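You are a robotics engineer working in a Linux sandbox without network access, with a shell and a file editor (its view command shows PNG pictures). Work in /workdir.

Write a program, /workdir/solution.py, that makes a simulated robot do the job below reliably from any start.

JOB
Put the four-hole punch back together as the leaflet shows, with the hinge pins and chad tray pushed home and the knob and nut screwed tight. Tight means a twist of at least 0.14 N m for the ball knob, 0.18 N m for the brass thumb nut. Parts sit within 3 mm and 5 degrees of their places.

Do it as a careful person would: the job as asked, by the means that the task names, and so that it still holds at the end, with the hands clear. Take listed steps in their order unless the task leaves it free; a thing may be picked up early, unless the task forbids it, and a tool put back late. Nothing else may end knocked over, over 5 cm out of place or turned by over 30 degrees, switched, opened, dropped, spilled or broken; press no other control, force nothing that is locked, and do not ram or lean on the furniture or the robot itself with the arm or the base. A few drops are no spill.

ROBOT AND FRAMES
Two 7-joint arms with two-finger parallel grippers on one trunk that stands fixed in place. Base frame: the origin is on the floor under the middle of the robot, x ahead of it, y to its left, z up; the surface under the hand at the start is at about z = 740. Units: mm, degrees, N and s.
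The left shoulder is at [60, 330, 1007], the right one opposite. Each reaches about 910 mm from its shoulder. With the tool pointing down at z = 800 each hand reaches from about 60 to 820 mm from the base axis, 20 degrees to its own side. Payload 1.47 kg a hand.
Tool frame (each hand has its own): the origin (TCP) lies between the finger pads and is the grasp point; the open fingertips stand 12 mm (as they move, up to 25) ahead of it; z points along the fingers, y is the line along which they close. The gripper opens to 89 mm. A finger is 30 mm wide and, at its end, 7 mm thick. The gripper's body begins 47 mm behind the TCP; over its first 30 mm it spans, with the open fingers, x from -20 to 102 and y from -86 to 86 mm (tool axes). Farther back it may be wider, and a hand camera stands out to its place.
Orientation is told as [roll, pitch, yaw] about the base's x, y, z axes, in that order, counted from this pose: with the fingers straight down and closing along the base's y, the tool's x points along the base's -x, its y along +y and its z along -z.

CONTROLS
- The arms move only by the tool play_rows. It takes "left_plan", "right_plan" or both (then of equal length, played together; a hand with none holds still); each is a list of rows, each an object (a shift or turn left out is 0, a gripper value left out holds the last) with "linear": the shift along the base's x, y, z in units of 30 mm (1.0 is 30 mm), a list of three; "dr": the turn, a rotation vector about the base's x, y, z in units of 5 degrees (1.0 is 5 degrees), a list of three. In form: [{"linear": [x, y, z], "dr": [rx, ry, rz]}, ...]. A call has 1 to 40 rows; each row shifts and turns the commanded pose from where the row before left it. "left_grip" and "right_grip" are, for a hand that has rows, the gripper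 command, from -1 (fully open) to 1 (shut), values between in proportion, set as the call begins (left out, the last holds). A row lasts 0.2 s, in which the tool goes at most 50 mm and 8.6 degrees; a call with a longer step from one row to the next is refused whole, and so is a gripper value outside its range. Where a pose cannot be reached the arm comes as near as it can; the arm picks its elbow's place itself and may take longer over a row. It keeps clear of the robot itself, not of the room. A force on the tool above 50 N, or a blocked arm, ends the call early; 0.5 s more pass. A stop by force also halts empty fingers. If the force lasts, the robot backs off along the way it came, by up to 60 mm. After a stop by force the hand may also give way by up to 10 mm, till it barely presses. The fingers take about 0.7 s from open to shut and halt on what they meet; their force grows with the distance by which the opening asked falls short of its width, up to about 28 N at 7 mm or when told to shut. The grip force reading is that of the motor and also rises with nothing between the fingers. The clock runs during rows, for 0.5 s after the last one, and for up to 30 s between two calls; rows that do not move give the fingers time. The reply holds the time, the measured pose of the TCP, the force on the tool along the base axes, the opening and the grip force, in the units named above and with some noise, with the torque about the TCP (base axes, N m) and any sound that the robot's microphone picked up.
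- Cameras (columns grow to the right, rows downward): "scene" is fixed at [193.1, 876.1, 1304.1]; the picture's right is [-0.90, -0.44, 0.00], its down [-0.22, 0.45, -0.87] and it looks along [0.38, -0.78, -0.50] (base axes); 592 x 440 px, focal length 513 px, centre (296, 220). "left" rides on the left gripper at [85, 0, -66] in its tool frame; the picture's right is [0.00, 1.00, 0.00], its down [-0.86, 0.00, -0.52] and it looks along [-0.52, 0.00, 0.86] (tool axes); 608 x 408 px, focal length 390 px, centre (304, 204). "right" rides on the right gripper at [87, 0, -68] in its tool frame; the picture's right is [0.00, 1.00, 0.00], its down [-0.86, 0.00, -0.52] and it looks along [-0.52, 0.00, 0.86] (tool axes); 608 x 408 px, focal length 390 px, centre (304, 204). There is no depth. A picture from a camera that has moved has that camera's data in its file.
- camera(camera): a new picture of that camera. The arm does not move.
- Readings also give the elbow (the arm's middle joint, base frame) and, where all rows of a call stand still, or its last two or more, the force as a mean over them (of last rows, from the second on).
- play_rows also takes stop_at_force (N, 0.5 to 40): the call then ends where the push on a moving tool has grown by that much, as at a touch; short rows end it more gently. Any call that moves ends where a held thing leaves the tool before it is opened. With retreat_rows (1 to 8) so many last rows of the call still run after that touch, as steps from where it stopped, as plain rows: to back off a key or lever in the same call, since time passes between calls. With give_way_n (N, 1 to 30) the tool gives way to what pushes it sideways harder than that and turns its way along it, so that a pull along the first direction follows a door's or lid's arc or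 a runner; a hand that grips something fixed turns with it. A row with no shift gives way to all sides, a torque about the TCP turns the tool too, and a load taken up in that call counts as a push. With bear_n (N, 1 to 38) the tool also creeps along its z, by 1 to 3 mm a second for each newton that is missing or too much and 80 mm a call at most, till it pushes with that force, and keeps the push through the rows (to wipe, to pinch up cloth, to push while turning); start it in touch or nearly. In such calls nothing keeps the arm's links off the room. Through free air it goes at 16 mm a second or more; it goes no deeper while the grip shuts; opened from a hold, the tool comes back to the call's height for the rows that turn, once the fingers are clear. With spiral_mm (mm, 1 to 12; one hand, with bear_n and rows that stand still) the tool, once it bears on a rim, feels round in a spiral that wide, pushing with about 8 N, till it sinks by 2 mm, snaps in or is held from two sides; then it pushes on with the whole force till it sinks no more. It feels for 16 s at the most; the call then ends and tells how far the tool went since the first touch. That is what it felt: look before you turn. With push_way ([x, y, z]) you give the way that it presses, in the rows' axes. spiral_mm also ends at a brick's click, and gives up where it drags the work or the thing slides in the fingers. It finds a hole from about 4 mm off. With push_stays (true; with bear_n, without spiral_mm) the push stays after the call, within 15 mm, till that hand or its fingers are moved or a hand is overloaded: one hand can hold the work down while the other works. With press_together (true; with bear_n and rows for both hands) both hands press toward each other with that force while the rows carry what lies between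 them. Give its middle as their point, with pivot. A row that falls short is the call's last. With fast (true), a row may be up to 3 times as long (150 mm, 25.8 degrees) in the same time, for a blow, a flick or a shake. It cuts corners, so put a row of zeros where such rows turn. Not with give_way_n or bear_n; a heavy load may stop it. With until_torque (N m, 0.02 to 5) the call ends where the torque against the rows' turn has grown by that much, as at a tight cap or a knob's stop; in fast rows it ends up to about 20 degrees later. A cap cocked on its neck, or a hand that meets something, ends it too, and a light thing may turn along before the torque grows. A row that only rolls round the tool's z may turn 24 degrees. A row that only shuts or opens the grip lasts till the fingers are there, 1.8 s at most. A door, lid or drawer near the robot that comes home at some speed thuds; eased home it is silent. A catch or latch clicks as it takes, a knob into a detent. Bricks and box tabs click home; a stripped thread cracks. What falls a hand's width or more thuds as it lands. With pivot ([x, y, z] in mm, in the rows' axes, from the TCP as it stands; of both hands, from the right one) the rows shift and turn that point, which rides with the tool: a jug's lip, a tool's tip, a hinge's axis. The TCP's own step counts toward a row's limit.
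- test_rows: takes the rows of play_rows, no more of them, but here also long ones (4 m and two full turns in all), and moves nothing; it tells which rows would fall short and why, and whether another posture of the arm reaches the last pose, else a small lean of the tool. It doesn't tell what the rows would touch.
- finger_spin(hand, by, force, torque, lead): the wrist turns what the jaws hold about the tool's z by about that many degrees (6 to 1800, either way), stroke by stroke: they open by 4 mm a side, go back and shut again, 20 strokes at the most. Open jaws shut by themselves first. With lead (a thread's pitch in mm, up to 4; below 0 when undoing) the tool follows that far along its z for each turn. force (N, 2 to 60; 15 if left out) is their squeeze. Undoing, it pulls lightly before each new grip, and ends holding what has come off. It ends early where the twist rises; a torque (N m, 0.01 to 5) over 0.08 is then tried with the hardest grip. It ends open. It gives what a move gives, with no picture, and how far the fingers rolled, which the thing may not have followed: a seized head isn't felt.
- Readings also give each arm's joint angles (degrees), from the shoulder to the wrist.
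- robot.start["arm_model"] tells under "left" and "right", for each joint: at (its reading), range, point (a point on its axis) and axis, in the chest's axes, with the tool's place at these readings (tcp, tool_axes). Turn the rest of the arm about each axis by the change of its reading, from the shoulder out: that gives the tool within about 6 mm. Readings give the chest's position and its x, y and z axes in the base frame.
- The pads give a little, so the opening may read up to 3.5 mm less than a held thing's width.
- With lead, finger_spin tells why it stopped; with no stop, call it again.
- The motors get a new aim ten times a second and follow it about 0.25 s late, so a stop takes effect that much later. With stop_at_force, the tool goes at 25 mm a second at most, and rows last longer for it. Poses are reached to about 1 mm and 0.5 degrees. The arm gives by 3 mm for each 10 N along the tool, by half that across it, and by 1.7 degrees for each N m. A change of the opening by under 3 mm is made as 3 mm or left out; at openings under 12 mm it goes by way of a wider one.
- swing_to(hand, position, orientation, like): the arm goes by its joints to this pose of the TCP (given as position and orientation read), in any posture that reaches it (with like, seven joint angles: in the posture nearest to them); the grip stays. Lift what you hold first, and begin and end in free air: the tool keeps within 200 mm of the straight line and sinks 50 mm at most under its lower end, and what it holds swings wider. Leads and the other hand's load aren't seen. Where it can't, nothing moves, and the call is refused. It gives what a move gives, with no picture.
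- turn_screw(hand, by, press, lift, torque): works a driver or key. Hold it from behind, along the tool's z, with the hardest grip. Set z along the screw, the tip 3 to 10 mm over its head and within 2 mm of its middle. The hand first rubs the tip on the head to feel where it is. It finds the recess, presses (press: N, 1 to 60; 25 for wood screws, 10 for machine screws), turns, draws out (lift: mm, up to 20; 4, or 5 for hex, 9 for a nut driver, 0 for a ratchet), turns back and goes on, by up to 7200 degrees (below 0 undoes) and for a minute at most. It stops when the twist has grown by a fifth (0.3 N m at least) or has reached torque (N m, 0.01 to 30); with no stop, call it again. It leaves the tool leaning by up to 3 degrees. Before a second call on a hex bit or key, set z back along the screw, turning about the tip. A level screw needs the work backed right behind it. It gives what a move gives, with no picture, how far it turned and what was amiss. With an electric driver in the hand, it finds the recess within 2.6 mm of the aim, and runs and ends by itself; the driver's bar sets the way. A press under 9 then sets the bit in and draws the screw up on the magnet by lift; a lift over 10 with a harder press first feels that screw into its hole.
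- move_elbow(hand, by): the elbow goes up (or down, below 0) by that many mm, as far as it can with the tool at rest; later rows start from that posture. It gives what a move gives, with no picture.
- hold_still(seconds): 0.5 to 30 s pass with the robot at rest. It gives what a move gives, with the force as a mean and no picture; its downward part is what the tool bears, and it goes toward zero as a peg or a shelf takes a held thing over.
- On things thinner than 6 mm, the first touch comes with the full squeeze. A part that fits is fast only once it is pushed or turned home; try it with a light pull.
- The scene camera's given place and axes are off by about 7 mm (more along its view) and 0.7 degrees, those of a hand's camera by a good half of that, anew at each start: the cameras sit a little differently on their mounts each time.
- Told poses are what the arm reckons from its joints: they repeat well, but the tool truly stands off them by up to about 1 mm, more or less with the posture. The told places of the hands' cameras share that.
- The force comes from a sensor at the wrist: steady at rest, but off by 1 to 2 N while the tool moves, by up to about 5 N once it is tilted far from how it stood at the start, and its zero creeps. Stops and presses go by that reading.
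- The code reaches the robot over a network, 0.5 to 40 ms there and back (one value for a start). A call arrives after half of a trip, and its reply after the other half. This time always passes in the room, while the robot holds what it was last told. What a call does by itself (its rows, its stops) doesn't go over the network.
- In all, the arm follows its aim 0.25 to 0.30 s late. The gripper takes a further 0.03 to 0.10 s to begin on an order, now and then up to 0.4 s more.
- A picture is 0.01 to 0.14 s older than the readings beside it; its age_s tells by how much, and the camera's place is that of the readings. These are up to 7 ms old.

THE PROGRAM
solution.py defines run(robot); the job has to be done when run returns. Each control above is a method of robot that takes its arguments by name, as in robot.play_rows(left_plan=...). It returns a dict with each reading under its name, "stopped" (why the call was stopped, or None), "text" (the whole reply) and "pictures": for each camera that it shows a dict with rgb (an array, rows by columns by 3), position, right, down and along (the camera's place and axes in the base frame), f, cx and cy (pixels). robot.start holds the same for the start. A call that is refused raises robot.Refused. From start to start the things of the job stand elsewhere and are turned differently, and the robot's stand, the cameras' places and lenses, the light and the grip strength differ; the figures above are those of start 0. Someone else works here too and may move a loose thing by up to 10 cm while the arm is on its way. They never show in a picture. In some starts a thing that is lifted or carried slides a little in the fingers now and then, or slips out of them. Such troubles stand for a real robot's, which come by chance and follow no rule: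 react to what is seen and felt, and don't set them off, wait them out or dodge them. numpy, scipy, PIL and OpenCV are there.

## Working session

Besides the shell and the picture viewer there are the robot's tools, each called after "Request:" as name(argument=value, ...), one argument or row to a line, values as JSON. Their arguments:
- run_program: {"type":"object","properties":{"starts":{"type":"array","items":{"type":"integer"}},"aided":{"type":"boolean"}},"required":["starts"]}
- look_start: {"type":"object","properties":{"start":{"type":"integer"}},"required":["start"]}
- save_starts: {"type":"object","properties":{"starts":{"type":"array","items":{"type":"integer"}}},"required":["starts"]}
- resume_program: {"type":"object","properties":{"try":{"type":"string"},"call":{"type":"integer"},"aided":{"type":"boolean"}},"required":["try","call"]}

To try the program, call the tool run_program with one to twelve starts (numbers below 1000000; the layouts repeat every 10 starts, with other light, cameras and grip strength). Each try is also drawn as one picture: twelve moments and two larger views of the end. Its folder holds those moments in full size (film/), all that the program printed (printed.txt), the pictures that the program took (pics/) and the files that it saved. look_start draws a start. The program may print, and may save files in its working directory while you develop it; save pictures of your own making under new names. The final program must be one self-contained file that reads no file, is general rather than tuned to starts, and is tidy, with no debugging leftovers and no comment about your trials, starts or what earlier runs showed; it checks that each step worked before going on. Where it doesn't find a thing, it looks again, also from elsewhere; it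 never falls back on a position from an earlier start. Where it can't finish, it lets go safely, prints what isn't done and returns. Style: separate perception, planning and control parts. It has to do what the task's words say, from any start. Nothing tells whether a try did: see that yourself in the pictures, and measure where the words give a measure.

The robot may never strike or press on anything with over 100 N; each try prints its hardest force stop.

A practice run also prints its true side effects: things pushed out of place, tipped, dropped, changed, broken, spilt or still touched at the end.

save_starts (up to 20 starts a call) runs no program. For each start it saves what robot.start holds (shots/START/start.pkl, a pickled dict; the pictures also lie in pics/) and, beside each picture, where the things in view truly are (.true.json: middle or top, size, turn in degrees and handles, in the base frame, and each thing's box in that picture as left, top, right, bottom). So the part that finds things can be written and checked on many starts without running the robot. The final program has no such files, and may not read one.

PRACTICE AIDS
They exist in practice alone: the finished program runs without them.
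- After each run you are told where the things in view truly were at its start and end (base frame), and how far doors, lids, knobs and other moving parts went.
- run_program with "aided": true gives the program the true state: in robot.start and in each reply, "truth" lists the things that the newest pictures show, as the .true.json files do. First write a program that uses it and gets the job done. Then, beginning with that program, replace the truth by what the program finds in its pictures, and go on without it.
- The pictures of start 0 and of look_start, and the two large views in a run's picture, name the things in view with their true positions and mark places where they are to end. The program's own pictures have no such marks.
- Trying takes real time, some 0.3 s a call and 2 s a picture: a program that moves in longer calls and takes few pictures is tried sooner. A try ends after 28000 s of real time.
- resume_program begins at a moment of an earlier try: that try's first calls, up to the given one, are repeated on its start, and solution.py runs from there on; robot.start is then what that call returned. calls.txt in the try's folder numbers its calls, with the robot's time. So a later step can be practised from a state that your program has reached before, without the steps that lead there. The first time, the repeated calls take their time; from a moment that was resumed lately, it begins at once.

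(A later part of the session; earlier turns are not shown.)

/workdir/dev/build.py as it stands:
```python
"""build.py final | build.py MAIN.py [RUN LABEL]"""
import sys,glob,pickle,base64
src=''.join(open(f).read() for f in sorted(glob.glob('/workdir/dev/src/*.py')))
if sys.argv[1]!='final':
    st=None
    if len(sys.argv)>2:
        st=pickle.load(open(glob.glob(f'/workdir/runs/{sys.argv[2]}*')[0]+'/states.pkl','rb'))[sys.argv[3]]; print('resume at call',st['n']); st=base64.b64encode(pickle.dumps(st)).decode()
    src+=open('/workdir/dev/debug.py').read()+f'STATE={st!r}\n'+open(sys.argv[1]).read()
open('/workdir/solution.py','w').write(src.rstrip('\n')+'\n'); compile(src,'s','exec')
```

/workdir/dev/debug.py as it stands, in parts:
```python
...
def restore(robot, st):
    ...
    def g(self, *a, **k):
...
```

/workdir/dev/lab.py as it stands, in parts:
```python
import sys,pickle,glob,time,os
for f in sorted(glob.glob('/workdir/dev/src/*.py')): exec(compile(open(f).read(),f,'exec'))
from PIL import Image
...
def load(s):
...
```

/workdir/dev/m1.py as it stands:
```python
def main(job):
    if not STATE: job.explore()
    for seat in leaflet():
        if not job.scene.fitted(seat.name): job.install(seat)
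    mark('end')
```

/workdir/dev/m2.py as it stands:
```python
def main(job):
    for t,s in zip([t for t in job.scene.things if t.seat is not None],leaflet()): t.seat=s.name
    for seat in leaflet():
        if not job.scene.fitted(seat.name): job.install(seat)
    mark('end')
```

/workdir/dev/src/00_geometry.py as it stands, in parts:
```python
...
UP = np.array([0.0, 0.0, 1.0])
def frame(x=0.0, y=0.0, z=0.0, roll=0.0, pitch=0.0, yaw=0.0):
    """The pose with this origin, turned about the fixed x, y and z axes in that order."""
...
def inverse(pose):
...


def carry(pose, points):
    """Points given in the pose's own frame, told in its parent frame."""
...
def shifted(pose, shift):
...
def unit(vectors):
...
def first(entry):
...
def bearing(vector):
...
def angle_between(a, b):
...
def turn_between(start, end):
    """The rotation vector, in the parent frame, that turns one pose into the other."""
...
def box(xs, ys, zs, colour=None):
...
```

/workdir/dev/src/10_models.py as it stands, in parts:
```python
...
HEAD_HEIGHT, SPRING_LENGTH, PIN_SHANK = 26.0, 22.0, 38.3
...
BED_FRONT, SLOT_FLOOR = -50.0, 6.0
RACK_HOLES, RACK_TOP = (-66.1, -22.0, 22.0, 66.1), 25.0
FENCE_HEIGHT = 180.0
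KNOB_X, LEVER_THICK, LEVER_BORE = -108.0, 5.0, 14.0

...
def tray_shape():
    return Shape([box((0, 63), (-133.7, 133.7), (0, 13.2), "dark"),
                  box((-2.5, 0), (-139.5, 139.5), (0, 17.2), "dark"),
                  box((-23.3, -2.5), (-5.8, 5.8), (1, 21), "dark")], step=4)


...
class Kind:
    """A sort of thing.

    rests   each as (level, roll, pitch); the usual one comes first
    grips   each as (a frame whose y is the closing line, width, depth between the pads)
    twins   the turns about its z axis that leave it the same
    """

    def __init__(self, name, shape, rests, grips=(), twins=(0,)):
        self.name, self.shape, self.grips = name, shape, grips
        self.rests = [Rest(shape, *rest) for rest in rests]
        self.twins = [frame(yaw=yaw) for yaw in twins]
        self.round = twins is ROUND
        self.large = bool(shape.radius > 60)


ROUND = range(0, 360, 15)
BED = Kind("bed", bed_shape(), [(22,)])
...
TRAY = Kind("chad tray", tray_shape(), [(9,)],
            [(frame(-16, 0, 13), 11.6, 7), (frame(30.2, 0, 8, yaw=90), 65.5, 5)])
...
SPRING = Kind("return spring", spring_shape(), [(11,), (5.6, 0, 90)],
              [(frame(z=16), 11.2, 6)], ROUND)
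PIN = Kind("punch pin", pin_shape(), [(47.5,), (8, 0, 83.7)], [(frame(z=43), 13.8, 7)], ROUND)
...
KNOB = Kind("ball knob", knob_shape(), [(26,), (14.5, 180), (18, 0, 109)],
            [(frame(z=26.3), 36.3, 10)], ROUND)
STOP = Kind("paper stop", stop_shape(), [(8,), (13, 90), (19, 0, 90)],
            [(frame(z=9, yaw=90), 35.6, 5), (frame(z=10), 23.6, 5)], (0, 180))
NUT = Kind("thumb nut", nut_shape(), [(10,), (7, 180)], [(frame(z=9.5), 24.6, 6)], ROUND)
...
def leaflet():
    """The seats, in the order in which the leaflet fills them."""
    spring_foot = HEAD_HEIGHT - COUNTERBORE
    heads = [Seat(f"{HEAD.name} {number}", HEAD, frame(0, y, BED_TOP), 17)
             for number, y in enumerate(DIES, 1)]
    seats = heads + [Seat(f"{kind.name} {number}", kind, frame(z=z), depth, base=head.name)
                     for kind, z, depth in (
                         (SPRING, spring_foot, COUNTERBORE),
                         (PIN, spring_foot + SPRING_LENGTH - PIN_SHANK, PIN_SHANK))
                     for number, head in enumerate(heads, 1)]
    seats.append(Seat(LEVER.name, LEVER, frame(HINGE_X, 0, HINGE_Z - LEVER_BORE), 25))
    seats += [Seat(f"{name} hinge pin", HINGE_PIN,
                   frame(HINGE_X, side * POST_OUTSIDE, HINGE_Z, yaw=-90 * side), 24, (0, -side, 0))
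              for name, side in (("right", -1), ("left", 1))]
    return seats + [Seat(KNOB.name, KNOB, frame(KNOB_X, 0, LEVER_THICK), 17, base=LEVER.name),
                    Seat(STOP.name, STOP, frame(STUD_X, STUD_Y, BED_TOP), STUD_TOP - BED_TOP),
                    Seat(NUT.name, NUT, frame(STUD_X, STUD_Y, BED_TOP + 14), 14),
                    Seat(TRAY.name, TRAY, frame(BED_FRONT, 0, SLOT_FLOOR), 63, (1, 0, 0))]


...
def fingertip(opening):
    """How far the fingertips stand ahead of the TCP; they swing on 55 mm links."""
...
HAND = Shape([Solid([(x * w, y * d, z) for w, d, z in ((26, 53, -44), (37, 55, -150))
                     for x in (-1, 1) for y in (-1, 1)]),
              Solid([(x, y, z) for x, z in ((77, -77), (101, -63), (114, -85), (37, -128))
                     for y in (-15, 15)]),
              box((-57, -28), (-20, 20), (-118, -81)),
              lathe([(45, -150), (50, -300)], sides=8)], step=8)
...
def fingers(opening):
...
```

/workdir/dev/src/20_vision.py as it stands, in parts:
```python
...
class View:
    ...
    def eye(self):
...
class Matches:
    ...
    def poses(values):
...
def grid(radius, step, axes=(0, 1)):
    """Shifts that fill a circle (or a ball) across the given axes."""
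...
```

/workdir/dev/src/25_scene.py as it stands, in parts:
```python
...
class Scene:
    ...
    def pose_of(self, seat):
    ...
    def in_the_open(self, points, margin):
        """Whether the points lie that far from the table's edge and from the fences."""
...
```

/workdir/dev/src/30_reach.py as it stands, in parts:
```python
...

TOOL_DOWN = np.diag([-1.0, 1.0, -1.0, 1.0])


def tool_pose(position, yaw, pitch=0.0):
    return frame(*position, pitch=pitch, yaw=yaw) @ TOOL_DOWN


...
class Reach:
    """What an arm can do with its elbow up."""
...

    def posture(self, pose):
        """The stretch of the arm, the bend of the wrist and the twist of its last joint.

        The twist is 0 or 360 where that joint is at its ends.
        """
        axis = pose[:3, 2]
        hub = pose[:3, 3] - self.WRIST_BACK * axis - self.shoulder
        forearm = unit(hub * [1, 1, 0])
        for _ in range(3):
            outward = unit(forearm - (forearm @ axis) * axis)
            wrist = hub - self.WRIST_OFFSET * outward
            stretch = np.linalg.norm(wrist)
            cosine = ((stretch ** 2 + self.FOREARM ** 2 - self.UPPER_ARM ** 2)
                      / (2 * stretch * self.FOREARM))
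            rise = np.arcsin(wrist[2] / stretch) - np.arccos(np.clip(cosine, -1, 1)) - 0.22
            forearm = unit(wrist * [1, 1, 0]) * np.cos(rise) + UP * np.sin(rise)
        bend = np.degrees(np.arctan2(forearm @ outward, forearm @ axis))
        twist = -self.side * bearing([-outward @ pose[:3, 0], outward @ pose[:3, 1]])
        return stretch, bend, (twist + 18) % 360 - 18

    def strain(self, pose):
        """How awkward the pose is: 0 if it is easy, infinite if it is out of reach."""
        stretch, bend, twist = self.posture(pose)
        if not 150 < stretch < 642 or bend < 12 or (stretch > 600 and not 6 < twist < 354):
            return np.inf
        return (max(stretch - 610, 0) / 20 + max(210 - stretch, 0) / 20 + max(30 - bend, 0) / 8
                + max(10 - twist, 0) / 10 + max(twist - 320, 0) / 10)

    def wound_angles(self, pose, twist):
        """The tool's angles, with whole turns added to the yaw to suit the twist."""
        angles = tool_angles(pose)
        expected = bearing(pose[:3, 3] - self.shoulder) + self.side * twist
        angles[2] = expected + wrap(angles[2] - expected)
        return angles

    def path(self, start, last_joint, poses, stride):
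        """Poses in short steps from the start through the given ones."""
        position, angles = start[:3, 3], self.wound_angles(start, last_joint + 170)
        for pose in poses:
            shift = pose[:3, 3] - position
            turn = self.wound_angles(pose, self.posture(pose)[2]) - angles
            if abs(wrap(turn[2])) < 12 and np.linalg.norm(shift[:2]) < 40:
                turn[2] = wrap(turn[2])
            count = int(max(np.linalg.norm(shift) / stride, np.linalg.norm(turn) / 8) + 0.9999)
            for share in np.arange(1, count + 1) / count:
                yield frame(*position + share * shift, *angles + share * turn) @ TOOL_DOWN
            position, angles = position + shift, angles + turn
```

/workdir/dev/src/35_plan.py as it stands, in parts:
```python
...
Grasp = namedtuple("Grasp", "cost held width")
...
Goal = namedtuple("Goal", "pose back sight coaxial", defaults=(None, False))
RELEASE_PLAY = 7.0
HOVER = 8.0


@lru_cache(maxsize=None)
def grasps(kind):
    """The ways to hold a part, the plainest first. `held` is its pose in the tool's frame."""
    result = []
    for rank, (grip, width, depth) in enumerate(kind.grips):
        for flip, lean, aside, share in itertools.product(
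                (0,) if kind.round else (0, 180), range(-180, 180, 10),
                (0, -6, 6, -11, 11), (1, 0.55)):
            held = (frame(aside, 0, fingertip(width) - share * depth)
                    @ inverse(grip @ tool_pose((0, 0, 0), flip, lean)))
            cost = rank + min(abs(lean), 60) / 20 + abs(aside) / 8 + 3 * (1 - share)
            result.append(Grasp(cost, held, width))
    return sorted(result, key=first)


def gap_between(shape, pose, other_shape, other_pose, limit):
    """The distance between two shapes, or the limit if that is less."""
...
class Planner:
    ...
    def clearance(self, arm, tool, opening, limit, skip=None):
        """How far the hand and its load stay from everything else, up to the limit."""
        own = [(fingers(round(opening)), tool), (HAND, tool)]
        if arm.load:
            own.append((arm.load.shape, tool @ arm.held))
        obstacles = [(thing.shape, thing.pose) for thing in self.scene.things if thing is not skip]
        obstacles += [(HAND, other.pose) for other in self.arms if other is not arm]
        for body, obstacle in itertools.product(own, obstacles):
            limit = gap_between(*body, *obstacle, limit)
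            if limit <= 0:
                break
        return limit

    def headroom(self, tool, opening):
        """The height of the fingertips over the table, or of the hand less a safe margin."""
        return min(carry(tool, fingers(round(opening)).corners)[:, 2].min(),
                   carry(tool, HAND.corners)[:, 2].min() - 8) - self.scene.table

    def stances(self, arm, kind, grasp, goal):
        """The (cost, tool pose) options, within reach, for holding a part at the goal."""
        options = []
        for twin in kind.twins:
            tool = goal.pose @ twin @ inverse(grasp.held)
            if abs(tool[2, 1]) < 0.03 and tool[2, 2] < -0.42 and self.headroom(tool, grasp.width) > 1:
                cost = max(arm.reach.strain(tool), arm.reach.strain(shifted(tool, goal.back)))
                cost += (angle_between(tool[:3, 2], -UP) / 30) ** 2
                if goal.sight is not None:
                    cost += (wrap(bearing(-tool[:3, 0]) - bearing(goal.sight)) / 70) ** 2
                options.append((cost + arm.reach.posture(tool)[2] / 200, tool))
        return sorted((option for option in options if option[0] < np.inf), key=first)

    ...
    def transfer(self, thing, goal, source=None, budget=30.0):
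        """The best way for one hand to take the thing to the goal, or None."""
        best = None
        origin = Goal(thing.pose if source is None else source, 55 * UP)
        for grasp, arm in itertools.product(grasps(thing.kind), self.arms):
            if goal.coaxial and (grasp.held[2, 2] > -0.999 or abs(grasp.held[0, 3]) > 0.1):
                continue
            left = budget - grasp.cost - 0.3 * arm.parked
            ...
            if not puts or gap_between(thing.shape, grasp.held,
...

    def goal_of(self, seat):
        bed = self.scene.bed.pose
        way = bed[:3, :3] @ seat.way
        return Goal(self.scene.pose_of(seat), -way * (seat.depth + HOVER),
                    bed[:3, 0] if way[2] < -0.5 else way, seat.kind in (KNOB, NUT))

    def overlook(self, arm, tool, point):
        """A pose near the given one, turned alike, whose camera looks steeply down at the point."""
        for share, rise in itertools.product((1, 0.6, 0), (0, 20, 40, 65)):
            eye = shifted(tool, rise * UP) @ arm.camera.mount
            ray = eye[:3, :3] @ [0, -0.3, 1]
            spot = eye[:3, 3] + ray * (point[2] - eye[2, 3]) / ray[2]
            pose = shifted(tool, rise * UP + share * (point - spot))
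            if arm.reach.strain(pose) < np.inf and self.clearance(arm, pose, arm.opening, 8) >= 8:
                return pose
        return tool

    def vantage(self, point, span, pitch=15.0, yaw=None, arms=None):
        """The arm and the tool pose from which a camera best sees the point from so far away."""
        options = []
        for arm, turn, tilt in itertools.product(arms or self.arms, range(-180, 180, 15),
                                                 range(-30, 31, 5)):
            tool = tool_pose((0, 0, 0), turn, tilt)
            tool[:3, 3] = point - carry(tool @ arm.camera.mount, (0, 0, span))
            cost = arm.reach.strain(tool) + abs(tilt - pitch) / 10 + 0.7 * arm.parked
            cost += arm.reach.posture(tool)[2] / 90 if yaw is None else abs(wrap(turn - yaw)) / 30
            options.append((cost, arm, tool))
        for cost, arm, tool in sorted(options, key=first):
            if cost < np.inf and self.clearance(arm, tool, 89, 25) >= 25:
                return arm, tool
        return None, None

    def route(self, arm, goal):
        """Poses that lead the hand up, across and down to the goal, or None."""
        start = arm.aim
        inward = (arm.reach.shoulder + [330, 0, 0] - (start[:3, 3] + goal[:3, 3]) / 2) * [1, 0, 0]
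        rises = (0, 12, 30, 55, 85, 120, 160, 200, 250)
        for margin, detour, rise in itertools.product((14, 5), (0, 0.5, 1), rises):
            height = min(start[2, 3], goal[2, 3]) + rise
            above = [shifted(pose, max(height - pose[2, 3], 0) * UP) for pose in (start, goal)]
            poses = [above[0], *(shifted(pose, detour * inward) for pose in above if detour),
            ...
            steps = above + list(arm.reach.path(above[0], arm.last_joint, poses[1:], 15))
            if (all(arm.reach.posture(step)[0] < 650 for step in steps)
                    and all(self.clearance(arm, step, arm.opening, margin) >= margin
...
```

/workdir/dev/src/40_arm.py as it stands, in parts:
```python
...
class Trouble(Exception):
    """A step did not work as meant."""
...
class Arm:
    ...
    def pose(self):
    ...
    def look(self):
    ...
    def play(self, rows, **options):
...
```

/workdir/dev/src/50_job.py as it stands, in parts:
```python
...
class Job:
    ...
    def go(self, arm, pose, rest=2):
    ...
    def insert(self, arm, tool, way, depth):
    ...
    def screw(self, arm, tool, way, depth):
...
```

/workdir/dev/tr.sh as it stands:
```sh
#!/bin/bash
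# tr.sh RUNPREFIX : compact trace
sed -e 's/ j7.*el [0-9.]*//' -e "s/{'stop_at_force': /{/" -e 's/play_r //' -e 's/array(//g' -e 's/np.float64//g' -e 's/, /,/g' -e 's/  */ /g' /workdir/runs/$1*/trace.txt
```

```bash
cd /workdir/dev
python - <<'E'
def sub(p,*pairs):
    s=open(p).read()
    for a,b in zip(pairs[::2],pairs[1::2]):
        assert a in s,(p,a); s=s.replace(a,b)
    open(p,'w').write(s)
open('ed.py','w').write('''def sub(p,*pairs):
    p=[f for f in __import__('glob').glob('/workdir/dev/src/'+p+'*')+['/workdir/dev/'+p]][0]; s=open(p).read()
    for a,b in zip(pairs[::2],pairs[1::2]):
        if isinstance(a,tuple):
            i=s.index(a[0]); j=s.index(a[1],i) if a[1] else len(s); s=s[:i]+b+s[j:]
        else:
            assert a in s,(p,a); s=s.replace(a,b)
    open(p,'w').write(s)
''')
E
python - <<'E'
import sys; sys.path.insert(0,'/workdir/dev')
from ed import sub
sub('10',"    twins   the turns about its z axis that leave it the same","    twins   the moves that leave it the same",
"twins=(0,)):","twins=(np.eye(4),)):",
"        self.twins = [frame(yaw=yaw) for yaw in twins]\n        self.round = twins is ROUND","        self.twins = twins\n        self.round = len(twins) >= len(ROUND)",
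"ROUND = range(0, 360, 15)","ROUND = [frame(yaw=yaw) for yaw in range(0, 360, 15)]",
"[(frame(z=16), 11.2, 6)], ROUND)","[(frame(z=18), 11.4, 7)],\n              ROUND + [frame(z=SPRING_LENGTH, pitch=180) @ twin for twin in ROUND])",
"(frame(z=10), 23.6, 5)], (0, 180))","(frame(z=10), 23.6, 5)], ROUND[::12])",
"SLOT_FLOOR), 63, (1, 0, 0))","SLOT_FLOOR), 63, (1, 0, 0))",
"FENCE_HEIGHT = 180.0","FENCE_HEIGHT = 180.0\nTAB_END = -23.3",
"box((-23.3, -2.5)","box((TAB_END, -2.5)")
sub('30',('    def posture','    def wound_angles'),'''    def posture(self, pose):
        axis = pose[:3, 2]
        hub = pose[:3, 3] - self.WRIST_BACK * axis - self.shoulder
        forearm = unit(hub * [1, 1, 0])
        for _ in range(3):
            outward = unit(forearm - (forearm @ axis) * axis)
            wrist = hub - self.WRIST_OFFSET * outward
            stretch = np.linalg.norm(wrist)
            cosine = ((stretch ** 2 + self.FOREARM ** 2 - self.UPPER_ARM ** 2)
                      / (2 * stretch * self.FOREARM))
            rise = np.arcsin(wrist[2] / stretch) - np.arccos(np.clip(cosine, -1, 1)) - 0.22
            forearm = unit(wrist * [1, 1, 0]) * np.cos(rise) + UP * np.sin(rise)
        bend = np.degrees(np.arctan2(forearm @ outward, forearm @ axis))
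        twist = -self.side * bearing([-outward @ pose[:3, 0], outward @ pose[:3, 1]])
        x, y = (wrist + self.shoulder)[:2]
        room = min(np.hypot(x, max(abs(y) - 160, 0)) - 175, stretch - 175)
        return Posture(stretch, room, bend, (twist + 18) % 360 - 18)

    def passable(self, pose):
        posture = self.posture(pose)
        return posture.stretch < 650 and posture.room > -10

    def strain(self, pose):
        """How awkward the pose is: 0 if it is easy, infinite if it is out of reach."""
        stretch, room, bend, twist = self.posture(pose)
        if stretch > 642 or room < 0 or bend < 12 or (stretch > 600 and not 6 < twist < 354):
            return np.inf
        return (max(stretch - 610, 0) / 20 + max(50 - room, 0) / 20 + max(30 - bend, 0) / 8
                + max(10 - twist, 0) / 10 + max(twist - 320, 0) / 10)

''',"self.posture(pose)[2]","self.posture(pose).twist",
"TOOL_DOWN = np.diag([-1.0, 1.0, -1.0, 1.0])\n",'''TOOL_DOWN = np.diag([-1.0, 1.0, -1.0, 1.0])

# stretch: from shoulder to wrist; room: how much nearer the wrist may come to the body;
# bend: of the wrist; twist: of the last joint, 0 and 360 at its ends.
Posture = namedtuple("Posture", "stretch room bend twist")
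''')
sub('35',"arm.reach.posture(tool)[2]","arm.reach.posture(tool).twist",
"(0, -6, 6, -11, 11)","(0, -6, 6, -11, 11, -13.5, 13.5)",
"abs(aside) / 8 + 3","(aside / 9) ** 2 + 3",
"HOVER = 8.0","HOVER = 8.0\nLIFT = 55.0  # clears every loose part, also one that has been moved unseen\nTRAY_LEFT_OUT = 36.0  # the knob is in the hand's way from there on, unless it only pushes",
('    def goal_of','    def overlook'),'''    def goal_of(self, seat):
        bed = self.scene.bed.pose
        way = bed[:3, :3] @ seat.way
        out = TRAY_LEFT_OUT * (seat.kind is TRAY)
        return Goal(shifted(self.scene.pose_of(seat), -out * way), (out - seat.depth - HOVER) * way,
                    bed[:3, 0] if way[2] < -0.5 else way, seat.kind in (KNOB, NUT))

    def free_spots(self, thing):
        """Points on the table with room round them, the handiest first."""
        others = [other for other in self.scene.things if other is not thing]
        spots = []
        for point in grid(330, 30) + [400, 0, self.scene.table]:
            if self.scene.in_the_open(point[None], 70):
                room = min(other.shape.gap(carry(inverse(other.pose), [point + 8 * UP, point + 70 * UP]),
                                           thing.shape.radius + 70) for other in others)
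                spots.append((np.hypot(point[0] - 400, point[1] / 3) / 3 - room, point))
        return [point for _, point in sorted(spots, key=first)]

    def stopover(self, thing, goal, budget):
        """A goal on the table, and the transfer to it, from which the goal is easier to reach."""
        def tilt(pose):
            return min(angle_between((pose @ twin)[:3, 2], UP) for twin in thing.kind.twins)

        best = None, None
        rests = [rest for rest in thing.kind.rests[thing.kind is PIN:]
                 if tilt(rest.pose) < tilt(thing.pose) + 30]
        for point, rest in itertools.product(self.free_spots(thing)[:9:4], rests):
            for yaw in range(0, 1 if rest.round else 360, 45):
                halt = Goal(frame(*point, yaw=yaw) @ rest.pose, LIFT * UP)
                there = self.transfer(thing, halt, budget=min(budget, 30))
                if there and self.room_for(thing, halt.pose):
                    onward = self.transfer(thing, goal, halt.pose)
                    righted = tilt(rest.pose) < tilt(thing.pose) - 45
                    cost = there.cost + (onward.cost if onward else 40 if righted else np.inf)
                    if cost < budget:
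                        budget, best = cost, (there, rest)
            if budget < 20 and best[0]:
                break
        return best

    def room_for(self, thing, pose):
        return all(gap_between(thing.shape, pose, other.shape, other.pose, 10) >= 10
                   for other in self.scene.things if other is not thing)

    def put_aside(self, arm):
        """A tool pose that sets the load on the table, in the way that it rested before."""
        thing, grasp = arm.load, Grasp(0, arm.gripped, arm.opening)
        for point, yaw in itertools.product(self.free_spots(thing), range(0, 360, 45)):
            halt = Goal(frame(*point, yaw=yaw) @ thing.rest.pose, LIFT * UP)
            for cost, tool in self.stances(arm, thing.kind, grasp, halt)[:1]:
                if cost < 6 and self.clearance(arm, tool, arm.opening + RELEASE_PLAY, 8) >= 8:
                    return tool
        return None

    def swing(self, arm, tool, opening):
        """How far the hand can roll about its axis from that pose, back and forward."""
        ends = []
        for sense in (-1, 1):
            angle, twist = 0, arm.reach.wound_twist(arm.last_joint)
            while (abs(angle) < 180 and 12 < twist - arm.reach.side * (angle + 3 * sense) + 0 < 348
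                   or abs(angle) < 180 and (180 - twist) * arm.reach.side * sense < 0 and abs(angle) < 30):
                if self.clearance(arm, tool @ frame(yaw=angle + 3 * sense), opening, 2.5, arm.load) < 2.5:
                    break
                angle += 3 * sense
            ends.append(angle)
        return ends

    def prod(self, point, way, skip):
        """The arm and the tool pose that push a point level, with the corner of shut fingers."""
        options = []
        for arm, tilt, sense in itertools.product(self.arms, (30, 34, 38), (1, -1)):
            tool = tool_pose((0, 0, 0), bearing(sense * way), -sense * tilt)
            tool[:3, 3] = point - carry(tool, (-16 * sense, 0, fingertip(0)))
            gap = self.clearance(arm, tool, 0, 9, skip)
            cost = arm.reach.strain(shifted(tool, -50 * way)) + (9 - gap) ** 2 / 16
            if gap > 1 and self.headroom(tool, 0) > 1 and cost < np.inf:
                options.append((cost + np.linalg.norm(turn_between(arm.aim, tool)) / 90, arm, tool))
        return min(options, key=first)[1:] if options else (None, None)

''',
"            if (all(arm.reach.posture(step)[0] < 650 for step in steps)","            if (all(map(arm.reach.passable, steps))",
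"            height = min(start[2, 3], goal[2, 3]) + rise","            height = lowest + rise",
"        rises = (0,",'''        lowest = max(min(start[2, 3], goal[2, 3]), *(
            pose[2, 3] + LIFT - 3 - self.headroom(pose, arm.opening, arm) for pose in (start, goal)))
        rises = (0,''',
('    def headroom','    def stances'),'''    def headroom(self, tool, opening, arm=None):
        """The height over the table of the fingers, of the hand less a margin, and of any load."""
        bodies = [(fingers(round(opening)), tool), (HAND, shifted(tool, -8 * UP))]
        if arm and arm.load:
            bodies.append((arm.load.shape, tool @ arm.held))
        return min(carry(pose, shape.corners)[:, 2].min() for shape, pose in bodies) - self.scene.table

''',
"        if arm.load:\n            own","        if arm.load and arm.load is not skip:\n            own",
"55 * UP)","LIFT * UP)")
E
grep -n "j7" ../runs/018*/trace.txt | sed -n '1p' >/dev/null; python - <<'E'
import re,sys
sys.path.insert(0,'/workdir/dev')
from lab import *
for l in open('/workdir/runs/018_start61/trace.txt').readlines()[::9]:
    m=re.search(r'play_r (.) .*?\[([^\]]*)\] \[([^\]]*)\] F.*j7 (\S+) el (\S+)',l)
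    if m:
        k=1 if m[1]=='l' else -1; P=frame(*eval(m[2]),*eval(m[3]))@TOOL_DOWN
        print(m[1],m[3],m[4],round(Reach(np.array([60,330*k,1007.])).posture(P).twist-170),m[5],end=' | ')
E
```

```text
l 0.1, -0.2, 89.2 -48.6 -47 1211.9 | l 0.3, -0.4, 89.0 -42.8 -41 1206.0 | r -0.3, -0.3, 102.3 104.6 128 1299.9 | r 0.0, 0.1, 88.9 115.5 110 1260.1 | r 0.0, -0.1, -108.7 2.3 -12 1263.1 | l 0.1, 0.1, -44.4 -146.3 -149 1240.0 | l -0.8, -1.5, 36.0 -86.3 -88 1244.0 | l 0.1, 0.1, 104.7 -12.3 -15 1249.1 | l -0.1, -0.2, -15.9 -143.9 -158 1222.9 | r 0.0, 50.0, -115.8 -117.7 -102 1241.9 | 
```

```bash
cd /workdir/dev; python - <<'E'
from ed import sub
sub('35',('    def swing','    def prod'),'''    def swing(self, arm, tool, opening):
        """How far the hand can roll round its load from that pose, back and forward."""
        def free(angle):
            joint = arm.last_joint - arm.reach.side * angle
            return (abs(joint) <= max(160, abs(arm.last_joint))
                    and self.clearance(arm, tool @ frame(yaw=angle), opening, 2.5, arm.load) >= 2.5)

        forward = max(itertools.takewhile(free, range(3, 180, 3)), default=0)
        return min(itertools.takewhile(free, range(-3, forward - 180, -3)), default=0), forward

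''')
sub('40',('    def move(',None),'''    def grip(self, opening):
        return {f"{self.name}_grip": float(np.clip(1 - opening / 44.6, -1, 1))}

    def open_to(self, opening):
        self.play([{}], **self.grip(opening))

    def holds(self):
        return self.load is not None and self.opening > 4

    def give_up(self, why):
        self.aim, self.readings_of_aim = self.pose, 0
        raise Trouble(f"the {self.name} arm {why}")

    def move(self, *poses, stride=40.0, rest=1):
        """Goes through free air by way of the poses, and rests for so many rows."""
        rows = self.rows(poses, stride) + [{}] * rest
        for start in range(0, len(rows), 40):
            stopped = self.play(rows[start:start + 40])["stopped"]
            if stopped:
                self.give_up(stopped)
        self.note_aim(poses[-1])

    def note_aim(self, meant):
        """Updates the aim from where the unloaded tool has come to rest."""
        shift, turn = self.pose[:3, 3] - meant[:3, 3], turn_between(meant, self.pose)
        if np.linalg.norm(shift) > 1.8 or np.linalg.norm(turn) > 1.0:
            self.readings_of_aim = 0
        self.readings_of_aim += 1
        share = max(1 / self.readings_of_aim, 0.25)
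        self.aim = shifted(meant, share * shift)
        self.aim[:3, :3] = Rotation.from_rotvec(share * turn, True).as_matrix() @ meant[:3, :3]
        if np.linalg.norm(shift) > 8 or np.linalg.norm(turn) > 5:
            self.give_up("fell short of its aim")

    def feel(self, goal, force, stride):
        """Goes toward the goal till something pushes back with that force; tells if it did."""
        rows, way = self.rows([goal], stride), unit(goal[:3, 3] - self.aim[:3, 3])
        for start in range(0, len(rows), 40):
            stopped = self.play(rows[start:start + 40], stop_at_force=force)["stopped"]
            if stopped and "as much as was asked" not in stopped:
                self.give_up(stopped)
            if stopped:
                self.aim = shifted(goal, way * ((self.pose[:3, 3] - goal[:3, 3]) @ way))
                return True
        self.note_aim(goal)
        return False

    def roll(self, angle, opening, step=22.0, **options):
        """Sets the opening, then rolls the hand round its axis; gives why it stopped, if it did."""
        count = int(abs(angle) / step) + 1
        row = {"dr": (self.aim[:3, 2] * angle / count / 5).tolist()}
        stopped = self.play([{}] + [row] * count, **self.grip(opening), **options)["stopped"]
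        if stopped:
            angle = bearing((inverse(self.aim) @ self.pose)[:3, 0])
        self.aim = self.aim @ frame(yaw=angle)
        return stopped


''',"self.load = self.held = None","self.load = self.held = self.gripped = None")
sub('50',('    def screw','    def release'),'''    def screw(self, arm, tool, way, depth):
        """Sets the knob or nut on its stud, and turns it stroke by stroke till it is tight."""
        self.insert(arm, shifted(tool, -THREAD * way), way, depth - THREAD, 3.5)
        wide = arm.opening + RELEASE_PLAY
        arm.open_to(wide)
        centred = shifted(arm.aim, (arm.pose[:3, 3] - arm.aim[:3, 3]) / 2)
        arm.move(shifted(centred, (THREAD - 1) * way))
        back, forward = self.planner.swing(arm, arm.aim, wide)
        print("swing", back, forward)
        angle = 0
        for _ in range(int(12 * 360 / (forward - back))):
            arm.roll(back - angle, wide)
            begin = arm.aim
            snug = arm.roll(forward - back, 0, until_torque=0.12)
            angle = back + bearing((inverse(begin) @ arm.aim)[:3, 0])
            if snug:
                arm.play([{}] * 2)
                for torque in (0.3, 0.3):
                    arm.roll(back - angle, wide)
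                    tight = arm.roll(40, 0, 2, until_torque=torque)
                    angle = back + bearing((inverse(begin) @ arm.aim)[:3, 0])
                break
        arm.roll(-angle, wide)

    def slide_tray(self, arm, tool, way, depth):
        self.insert(arm, tool, way, depth - TRAY_LEFT_OUT, beyond=0)
        arm.open_to(arm.opening + RELEASE_PLAY)
        arm.move(shifted(arm.aim, -30 * way))
        tray, arm.load = arm.load, None
        end = carry(self.scene.bed.pose, (BED_FRONT + TAB_END, 0, 20))
        arm, tool = self.planner.prod(end, way, None)
        start = shifted(tool, -(TRAY_LEFT_OUT + 12) * way)
        self.go(arm, start)
        arm.look()
        arm.open_to(0)
        arm.feel(shifted(tool, 10 * way), 6, 2)
        print("tray", (tool[:3, 3] - arm.pose[:3, 3]) @ way)
        arm.feel(shifted(tool, 25 * way), 14, 1.5)
        print("tray", (tool[:3, 3] - arm.pose[:3, 3]) @ way)
        arm.move(start)
        arm.load = tray

''',"def insert(self, arm, tool, way, depth):","def insert(self, arm, tool, way, depth, force=6.0, beyond=12.0):",
"offset + 12 * way), 6, 1.4)","offset + beyond * way), force, 1.4)",
"NUT: self.screw}","NUT: self.screw, TRAY: self.slide_tray}",
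"SEARCH = [","THREAD = 6.4\nSEARCH = [")
E
python build.py m1.py 018 'ball knob'
```

```text
resume at call 276
```

Request:
resume_program(
  try="018_start61",
  call=276,
  aided=true,
)

```text
start 61: the program ran to its end; ended at 447 s after 2 calls; force stops 0; side effects: none; picture: runs/020_start61/film.png
truly, at the start (base frame, mm): punch bed middle [542.0, -76.0, 795.0], turned -91.0 degrees; punch head middle [431.0, -129.0, 755.0], turned -34.0 degrees; return spring middle [680.0, 228.0, 753.0], turned -112.0 degrees; punch pin middle [462.0, 428.0, 766.0], turned -75.0 degrees; punch head middle [353.0, -167.0, 755.0], turned 165.0 degrees; return spring middle [514.0, 313.0, 753.0], turned -92.0 degrees; punch pin middle [445.0, 1.0, 766.0], turned -131.0 degrees; punch head middle [473.0, -478.0, 755.0], turned 144.0 degrees; return spring middle [743.0, 349.0, 753.0], turned -5.0 degrees; punch pin middle [372.0, 43.0, 766.0], turned 168.0 degrees; punch head middle [564.0, -353.0, 755.0], turned -83.0 degrees; return spring middle [685.0, 294.0, 753.0], turned -140.0 degrees; punch pin middle [527.0, 167.0, 766.0], turned -122.0 degrees; punch lever plate middle [362.0, 228.0, 754.0], turned -89.0 degrees; hinge pin middle [333.0, -29.0, 750.0], turned -19.0 degrees; hinge pin middle [296.0, -99.0, 750.0], turned 12.0 degrees
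truly, at the end (base frame, mm): punch bed middle [542.0, -76.0, 795.0], turned -91.0 degrees; punch head middle [555.0, 44.0, 781.0], turned -89.0 degrees; return spring middle [541.0, -185.0, 800.0], turned 15.0 degrees; punch pin middle [538.0, 43.0, 797.0], turned -124.0 degrees; punch head middle [553.0, -36.0, 781.0], turned -90.0 degrees; return spring middle [537.0, -36.0, 800.0], turned -124.0 degrees; punch pin middle [429.0, -157.0, 748.0], turned -107.0 degrees; punch head middle [550.0, -195.0, 781.0], turned -94.0 degrees; return spring middle [538.0, 44.0, 800.0], turned -7.0 degrees; punch head middle [551.0, -116.0, 781.0], turned -91.0 degrees; punch pin middle [537.0, -36.0, 797.0], turned -142.0 degrees; punch lever plate middle [519.0, -76.0, 832.0], turned -91.0 degrees; hinge pin middle [582.0, 86.0, 834.0], turned 1.0 degrees; paper stop middle [380.0, -54.0, 749.0], turned -166.0 degrees; chad tray middle [300.0, -353.0, 753.0], turned 86.0 degrees; ball knob middle [288.0, -168.0, 762.0], turned -44.0 degrees
, line 1486, in pick
    self.go(arm, self.planner.overlook(arm, above, thing.centre))
    ~~~~~~~^^^^^^^^^^^^^^^^^^^^^^^^^^^^^^^^^^^^^^^^^^^^^^^^^^^^^^
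  File "solution.py", line 1414, in go
    self.park(other)
    ~~~~~~~~~^^^^^^^
  File "solution.py", line 1427, in park
    self.travel(arm, tool_pose((330, 480 * side, 1050), 60 * side), 0)
    ~~~~~~~~~~~^^^^^^^^^^^^^^^^^^^^^^^^^^^^^^^^^^^^^^^^^^^^^^^^^^^^^^^
  File "solution.py", line 1422, in travel
    arm.move(*poses, rest=rest)
    ~~~~~~~~^^^^^^^^^^^^^^^^^^^
  File "solution.py", line 1361, in move
    self.note_aim(poses[-1])
    ~~~~~~~~~~~~~^^^^^^^^^^^
  File "solution.py", line 1373, in note_aim
    self.give_up("fell short of its aim")
    ~~~~~~~~~~~~^^^^^^^^^^^^^^^^^^^^^^^^^
  File "solution.py", line 1352, in give_up
    raise Trouble(f"the {self.name} arm {why}")
<run_path>.Trouble: the right arm fell short of its aim
```

```bash
cd /workdir/dev; python build.py m2.py 009 'lever plate'
```

```text
resume at call 222
```

Request:
resume_program(
  try="009_start61",
  call=222,
  aided=true,
)

```text
start 61: the program ran to its end; ended at 1527 s after 905 calls; force stops 0; side effects: big punch drawer is still touched; picture: runs/021_start61/film.png
truly, at the start (base frame, mm): punch bed middle [542.0, -76.0, 795.0], turned -91.0 degrees; punch head middle [431.0, -129.0, 755.0], turned -34.0 degrees; return spring middle [680.0, 228.0, 753.0], turned -112.0 degrees; punch pin middle [462.0, 428.0, 766.0], turned -75.0 degrees; punch head middle [353.0, -167.0, 755.0], turned 165.0 degrees; return spring middle [514.0, 313.0, 753.0], turned -92.0 degrees; punch pin middle [445.0, 1.0, 766.0], turned -131.0 degrees; punch head middle [473.0, -478.0, 755.0], turned 144.0 degrees; return spring middle [743.0, 349.0, 753.0], turned -5.0 degrees; punch pin middle [372.0, 43.0, 766.0], turned 168.0 degrees; punch head middle [564.0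, -353.0, 755.0], turned -83.0 degrees; return spring middle [685.0, 294.0, 753.0], turned -140.0 degrees; punch pin middle [527.0, 167.0, 766.0], turned -122.0 degrees; punch lever plate middle [362.0, 228.0, 754.0], turned -89.0 degrees; hinge pin middle [333.0, -29.0, 750.0], turned -19.0 degrees; hinge pin middle [296.0, -99.0, 750.0], turned 12.0 degrees
truly, at the end (base frame, mm): punch bed middle [542.0, -76.0, 795.0], turned -91.0 degrees; punch head middle [555.0, 44.0, 781.0], turned -90.0 degrees; punch pin middle [538.0, 43.0, 797.0], turned -125.0 degrees; punch head middle [553.0, -36.0, 781.0], turned -91.0 degrees; return spring middle [537.0, -36.0, 800.0], turned -124.0 degrees; punch pin middle [429.0, -157.0, 748.0], turned -107.0 degrees; punch head middle [550.0, -195.0, 781.0], turned -94.0 degrees; return spring middle [538.0, 44.0, 800.0], turned -7.0 degrees; punch head middle [552.0, -116.0, 781.0], turned -91.0 degrees; punch pin middle [537.0, -36.0, 797.0], turned -142.0 degrees; punch lever plate middle [520.0, -75.0, 832.0], turned -91.0 degrees; hinge pin middle [581.0, 74.0, 835.0], turned 163.0 degrees; paper stop middle [515.0, 85.0, 775.0], turned 89.0 degrees; chad tray middle [423.0, -69.0, 792.0], turned -91.0 degrees; ball knob middle [470.0, -74.0, 844.0], turned -15.0 degrees; brass thumb nut middle [514.0, 85.0, 790.0], turned 158.0 degrees
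lever plate [0. 0. 0.] 13.0 [-0.2 -0.6 -0. ] [ 0.6  -0.29]
lever plate [0.03 1.2  0.  ] 0.5 [-0.1 -0.1 -0. ] [-1.41 -0.14]
lever end [3.47 0.95 0.72] 20.0
hinge pin [0. 0. 0.] -0.0 [ 0.32 -0.01  0.1 ] [-0.05  0.5 ]
hinge pin [0. 0. 0.] 0.5 [-0.72  0.01  0.4 ] [0.51 0.07]
ball knob [0. 0. 0.] -1.6 [-1.1 -0.4 -0. ] [-0.36 -0.25]
swing -162 15
paper stop [0. 0. 0.] 15.5 [0.2 0.  0. ] [-0.06 -0.14]
paper stop [ 1.2  -0.02  0.  ] 16.2 [-0.9  0.5  0. ] [-0.56 -0.14]
paper stop [0.5  0.37 0.  ] 16.2 [-1.1  0.2  0. ] [-0.26 -0.24]
paper stop [-0.29  0.51  0.  ] 0.2 [ 0.  -0.3  0. ] [-0.22  0.06]
thumb nut [0. 0. 0.] -1.4 [0. 0. 0.] [-1.06 -0.02]
swing -6 0
chad tray [0. 0. 0.] 32.0 [0.04 2.45 0.8 ] [32.   -1.51]
chad tray [0.01 0.76 0.25] 32.1 [0.05 2.54 0.6 ] [31.77  0.69]
chad tray [0.03 1.54 0.43] 32.1 [0.04 2.34 0.2 ] [31.66  1.99]
chad tray [0.04 2.34 0.5 ] 32.1 [0.05 2.74 0.7 ] [31.65  2.59]
chad tray [0.06 3.11 0.7 ] 32.0 [ 0.04  2.43 -0.1 ] [31.45  3.59]
chad tray [0.07 3.91 0.67] 31.9 [0.04 2.44 0.4 ] [31.44  4.69]
                         ~~~~~~~~~~~^^^^^^
  File "solution.py", line 1659, in g
    x = before and before(self, *a, **k); t = time.process_time(); r = f(self, *a, **k)
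                                                                       ~^^^^^^^^^^^^^^^
  File "solution.py", line 1531, in install
    {LEVER: self.lay_lever, KNOB: self.screw, NUT: self.screw, TRAY: self.slide_tray}.get(seat.kind, self.insert)(
    ~~~~~~~~~~~~~~~~~~~~~~~~~~~~~~~~~~~~~~~~~~~~~~~~~~~~~~~~~~~~~~~~~~~~~~~~~~~~~~~~~~~~~~~~~~~~~~~~~~~~~~~~~~~~~^
        arm, tool, way, seat.depth)
        ^^^^^^^^^^^^^^^^^^^^^^^^^^^
  File "solution.py", line 1590, in slide_tray
    self.insert(arm, tool, way, depth - TRAY_LEFT_OUT, beyond=0)
    ~~~~~~~~~~~^^^^^^^^^^^^^^^^^^^^^^^^^^^^^^^^^^^^^^^^^^^^^^^^^
  File "solution.py", line 1553, in insert
    raise Trouble("it does not go in")
<run_path>.Trouble: it does not go in
```

```bash
cd /workdir/dev; ./tr.sh 021 | sed -n '/===== ball/,/===== paper/p' | sed -n '14,20p;38,60p' | cut -c1-330; ./tr.sh 021 | sed -n '/===== thumb/,/===== chad/p' | tail -9 | cut -c1-150;  ./tr.sh 021 | sed -n '/===== chad/,$p' | sed -n '2p;10,16p' | cut -c1-150; python mont.py -r -g .6 -s .6 -c 2 $(ls ../runs/021_start61/pics/*.png | sort -V | tail -2)
```

```text
[289] 464.5 l 2 [468.7,-74.8,885.0] [0.3,-0.5,-16.2] F [-0.4,0.6,-0.4] M [-0.09,-0.02,-0.02] w 35.6 28.0 
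[290] 467.8 l 19 {3.5} [469.1,-74.9,870.0] [0.2,-0.5,-16.1] F [-1.5,0.2,0.1] M [-0.01,-0.13,0.02] w 35.6 28.5 {'stopped': 'stopped in row 14 (left hand): touch'}
[291] 468.8 l 1 {'left_grip': 0.04} [469.1,-74.9,870.1] [0.2,-0.5,-16.1] F [-0.7,0.1,-0.1] M [-0.01,-0.09,0.01] w 42.4 0.1 
[292] 469.7 l 2 [469.2,-74.9,865.1] [0.2,-0.5,-16.1] F [-0.6,0.0,0.1] M [0.0,-0.08,0.01] w 42.4 0.0 
[293] 472.4 l 9 {'left_grip': 0.04} [469.4,-74.4,864.7] [-0.4,0.4,146.2] F [-0.7,0.7,0.1] M [-0.11,-0.11,0.0] w 42.4 0.1 
[294] 475.5 l 10 {'left_grip': 1.0,'until_torque': 0.12} [467.8,-73.7,865.3] [0.8,-0.2,-31.4] F [-6.1,3.4,2.3] M [0.33,-0.17,0.04] w 35.6 28.0 
[295] 478.7 l 10 {'left_grip': 0.04} [469.2,-75.2,864.6] [-0.4,0.4,146.1] F [-0.2,0.6,0.1] M [-0.09,-0.03,0.0] w 42.8 0.0 
[313] 537.7 l 10 {'left_grip': 0.04} [469.8,-74.1,864.6] [-0.4,0.5,146.2] F [0.3,0.6,0.1] M [-0.08,0.04,0.01] w 42.0 0.0 
[314] 541.3 l 10 {'left_grip': 1.0,'until_torque': 0.12} [468.3,-74.1,865.0] [0.9,-0.3,-31.3] F [-3.8,1.3,0.8] M [0.29,-0.21,0.02] w 35.6 28.3 
[315] 544.0 l 10 {'left_grip': 0.04} [469.8,-74.7,865.0] [-0.2,0.2,146.1] F [-0.7,0.6,0.2] M [-0.09,-0.09,0.0] w 42.0 0.1 
[316] 547.2 l 10 {'left_grip': 1.0,'until_torque': 0.12} [467.3,-73.8,865.2] [0.9,-0.3,-31.4] F [-5.7,3.5,3.5] M [0.29,-0.14,0.03] w 35.6 28.1 
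[317] 550.4 l 10 {'left_grip': 0.04} [469.3,-75.2,865.3] [-0.3,0.3,146.0] F [-0.7,0.8,0.2] M [-0.13,-0.09,-0.01] w 42.0 0.0 
[318] 551.7 l 10 {'left_grip': 1.0,'until_torque': 0.12} [469.7,-75.4,865.0] [-0.3,0.4,131.5] F [0.5,0.0,-0.2] M [-0.28,-0.07,-0.12] w 35.2 27.7 {'stopped': 'stopped in row 4 (left hand): the torque grew by the amount asked; the commanded pose is now the measured one'}
[319] 552.6 l 2 [469.4,-75.3,864.9] [-0.4,0.4,131.4] F [0.7,0.4,-0.1] M [-0.22,-0.08,-0.08] w 35.2 27.7 
[320] 553.8 l 2 {'left_grip': 0.04} [469.8,-74.9,865.0] [-0.4,0.4,146.2] F [-0.4,0.7,0.0] M [-0.11,-0.07,0.0] w 42.8 0.1 
[321] 558.8 l 22 {'left_grip': 1.0,'until_torque': 0.3} [469.3,-75.4,865.0] [-0.5,0.1,125.8] F [-0.5,-0.4,0.2] M [-0.12,-0.02,-0.07] w 35.6 28.2 {'stopped': 'stopped in row 14 (left hand): the torque grew by the amount asked; the commanded pose is now the measured one'}
[322] 560.1 l 2 {'left_grip': 0.04} [469.4,-75.1,865.0] [-0.5,0.1,146.1] F [-0.4,0.6,0.2] M [-0.09,-0.05,0.0] w 42.8 0.1 
[323] 561.5 l 22 {'left_grip': 1.0,'until_torque': 0.3} [469.5,-74.8,865.1] [-0.4,0.1,145.3] F [-0.8,0.7,0.5] M [-0.12,-0.05,-0.04] w 35.6 28.3 {'stopped': 'stopped in row 4 (left hand): the torque grew by the amount asked; the commanded pose is now the measured one'}
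[324] 564.0 l 9 {'left_grip': 0.04} [469.6,-74.1,865.1] [0.0,-0.9,-16.2] F [-0.8,0.3,0.0] M [-0.05,-0.09,0.0] w 42.0 0.0 
[325] 565.0 l 1 {'left_grip': -0.12} [469.4,-74.3,865.2] [0.0,-0.9,-16.1] F [-0.6,0.4,0.1] M [-0.06,-0.08,0.01] w 50.0 0.0 
[326] 566.5 l 5 [469.3,-74.6,905.1] [0.0,-0.9,-16.1] F [-0.3,0.3,0.0] M [-0.04,-0.03,0.0] w 50.0 0.1 
[327] ===== paper stop
[1095] 1472.0 l 2 [515.1,85.1,810.6] [0.1,0.2,-13.2] F [0.3,0.2,-0.6] M [0.01,0.05,-0.12] w 24.4 27.4 
[1096] 1473.2 l 2 {'left_grip': 0.3} [514.9,85.1,810.4] [0.1,0.3,-10.2] F [-0.2,0.5,-0.4] M [-0.07,-0.03,-0.02] w 30.4 0.1 
[1097] 1477.2 l 22 {'left_grip': 1.0,'until_torque': 0.3} [515.0,84.8,810.5] [0.0,0.2,-22.5] F [-0.1,0.5,-0.2] M [-0.22,0.03,-0.17] w 24.4 27.9 {'stop
[1098] 1478.3 l 2 {'left_grip': 0.3} [515.1,85.4,810.2] [0.0,0.3,-9.4] F [-0.3,0.6,-0.5] M [-0.06,-0.04,-0.01] w 30.4 0.0 
[1099] 1481.4 l 22 {'left_grip': 1.0,'until_torque': 0.3} [514.8,84.8,810.3] [0.0,0.2,-22.9] F [-0.1,0.9,-0.4] M [-0.2,0.04,-0.14] w 24.4 28.0 {'stopp
[1100] 1482.5 l 2 {'left_grip': 0.3} [514.8,85.1,810.1] [0.0,0.3,-15.8] F [-0.4,0.5,-0.5] M [-0.07,-0.05,-0.02] w 30.4 0.0 
[1101] 1483.5 l 1 {'left_grip': 0.14} [514.8,85.2,810.1] [0.0,0.3,-15.8] F [-0.5,0.5,-0.4] M [-0.07,-0.06,-0.02] w 38.4 0.0 
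[1102] 1485.0 l 5 [515.1,85.2,850.3] [0.0,0.3,-15.8] F [-0.1,0.2,-0.7] M [-0.03,-0.01,-0.02] w 38.4 0.0 
[1103] ===== chad tray
[1103] transfer chad tray [ 300.19 -353.5 752.77] 0.6s ('right',(6.7),[ 0. ,-10. ,175.79]),[ -0. ,-10. , -1.02]),[-19.5, 0. , 36.6]))
[1111] 1500.5 r 3 [344.7,-356.1,805.2] [0.2,-9.9,175.8] F [0.2,0.3,-0.7] M [-0.05,0.0,0.0] w 12.0 27.8 
[1112] 1507.9 r 33 [388.7,-70.6,823.6] [0.1,-10.9,-0.6] F [-3.8,1.0,4.2] M [-0.08,-0.35,0.01] w 12.0 27.8 
[1114] 1511.0 r 12 [388.7,-76.2,780.1] [0.0,-9.3,-1.2] F [-1.9,0.8,-0.4] M [-0.1,0.01,0.04] w 12.0 27.8 
[1115] sight bed [ 0. 0. 0. 0. 0. -0.] held [-0.02 0. -0.63] [-0.05 -0.02 0.04]
[1116] 1512.0 r 2 [389.8,-74.6,779.0] [-0.1,-10.3,-1.2] F [-9.0,-2.2,-1.0] M [0.08,-0.28,-0.06] w 12.0 27.9 
[1117] 1513.6 r 24 {6.0} [390.9,-74.6,778.1] [-0.2,-10.3,-1.2] F [-0.7,0.1,-0.2] M [0.0,0.02,0.0] w 12.0 27.9 {'stopped': 'stopped in row 5 (right han
[1118] 1514.5 r 2 [388.1,-72.3,780.1] [-0.2,-10.3,-1.2] F [-0.1,0.1,-0.3] M [-0.01,0.04,-0.01] w 12.0 28.2 
```

View /workdir/pics/m.png

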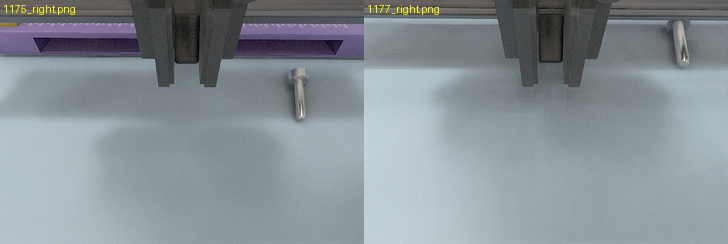

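```bash
cd /workdir/dev; python - <<'E'
from lab import *
st=pickle.load(open(glob.glob('/workdir/runs/021*')[0]+'/states.pkl','rb'))['thumb nut']; j=restore(None,st)
for a in j.arms: a.__class__=type('A',(Arm,),dict(pose=a.aim,opening=30,last_joint=-140))
arm=j.arms[1]; seat=leaflet()[17]; g=j.planner.goal_of(seat)
for op in (31.5,29):
  for dz in (0,2):
    out=[]
    for yaw in range(-120,181,10):
        tool=tool_pose(g.pose[:3,3]+[0,0,28.35+dz],yaw)
        d=sorted((min(gap_between(s,tool,t.shape,t.pose,9) for s in (fingers(round(op)),HAND)),t.kind.name[:3]) for t in j.scene.things if t.kind is not STOP)[0]
        out.append('%d:%.1f%s'%(yaw,d[0],d[1][0]))
    print(op,dz,*out)
E
```

```text
31.5 0 -120:-1.5b -110:-3.9b -100:-3.8b -90:0.6b -80:4.0h -70:4.4h -60:8.4b -50:9.0b -40:9.0b -30:9.0b -20:7.3l -10:4.0p 0:1.0l 10:0.3l 20:-1.4l 30:-1.9l 40:-1.6l 50:-2.1l 60:-1.5b 70:-3.9b 80:-3.8b 90:0.6b 100:4.0h 110:4.4h 120:8.4b 130:9.0b 140:9.0b 150:9.0b 160:7.3l 170:4.0p 180:1.0l
31.5 2 -120:-1.1b -110:-2.2b -100:-2.2b -90:0.6b -80:5.5h -70:5.7h -60:9.0b -50:9.0b -40:9.0b -30:9.0b -20:7.3l -10:4.0p 0:1.0l 10:1.6l 20:-1.1l 30:-1.9l 40:-1.6l 50:-2.1l 60:-1.1b 70:-2.2b 80:-2.2b 90:0.6b 100:5.5h 110:5.7h 120:9.0b 130:9.0b 140:9.0b 150:9.0b 160:7.3l 170:4.0p 180:1.0l
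29 0 -120:-1.4b -110:-3.5b -100:-3.5b -90:0.6b -80:4.3h -70:4.6h -60:8.4b -50:9.0b -40:9.0b -30:9.0b -20:6.9p -10:4.3l 0:1.0l 10:0.1l 20:-0.9l 30:-0.4l 40:-0.1l 50:-0.6l 60:-1.4b 70:-3.5b 80:-3.5b 90:0.6b 100:4.3h 110:4.6h 120:8.4b 130:9.0b 140:9.0b 150:9.0b 160:6.9p 170:4.3l 180:1.0l
29 2 -120:-0.3b -110:-1.9b -100:-1.8b -90:0.6b -80:5.8h -70:6.0h -60:9.0b -50:9.0b -40:9.0b -30:9.0b -20:6.9p -10:4.3l 0:1.0l 10:2.1l 20:-0.4l 30:-0.4l 40:-0.1l 50:-0.6l 60:-0.3b 70:-1.9b 80:-1.8b 90:0.6b 100:5.8h 110:6.0h 120:9.0b 130:9.0b 140:9.0b 150:9.0b 160:6.9p 170:4.3l 180:1.0l
```

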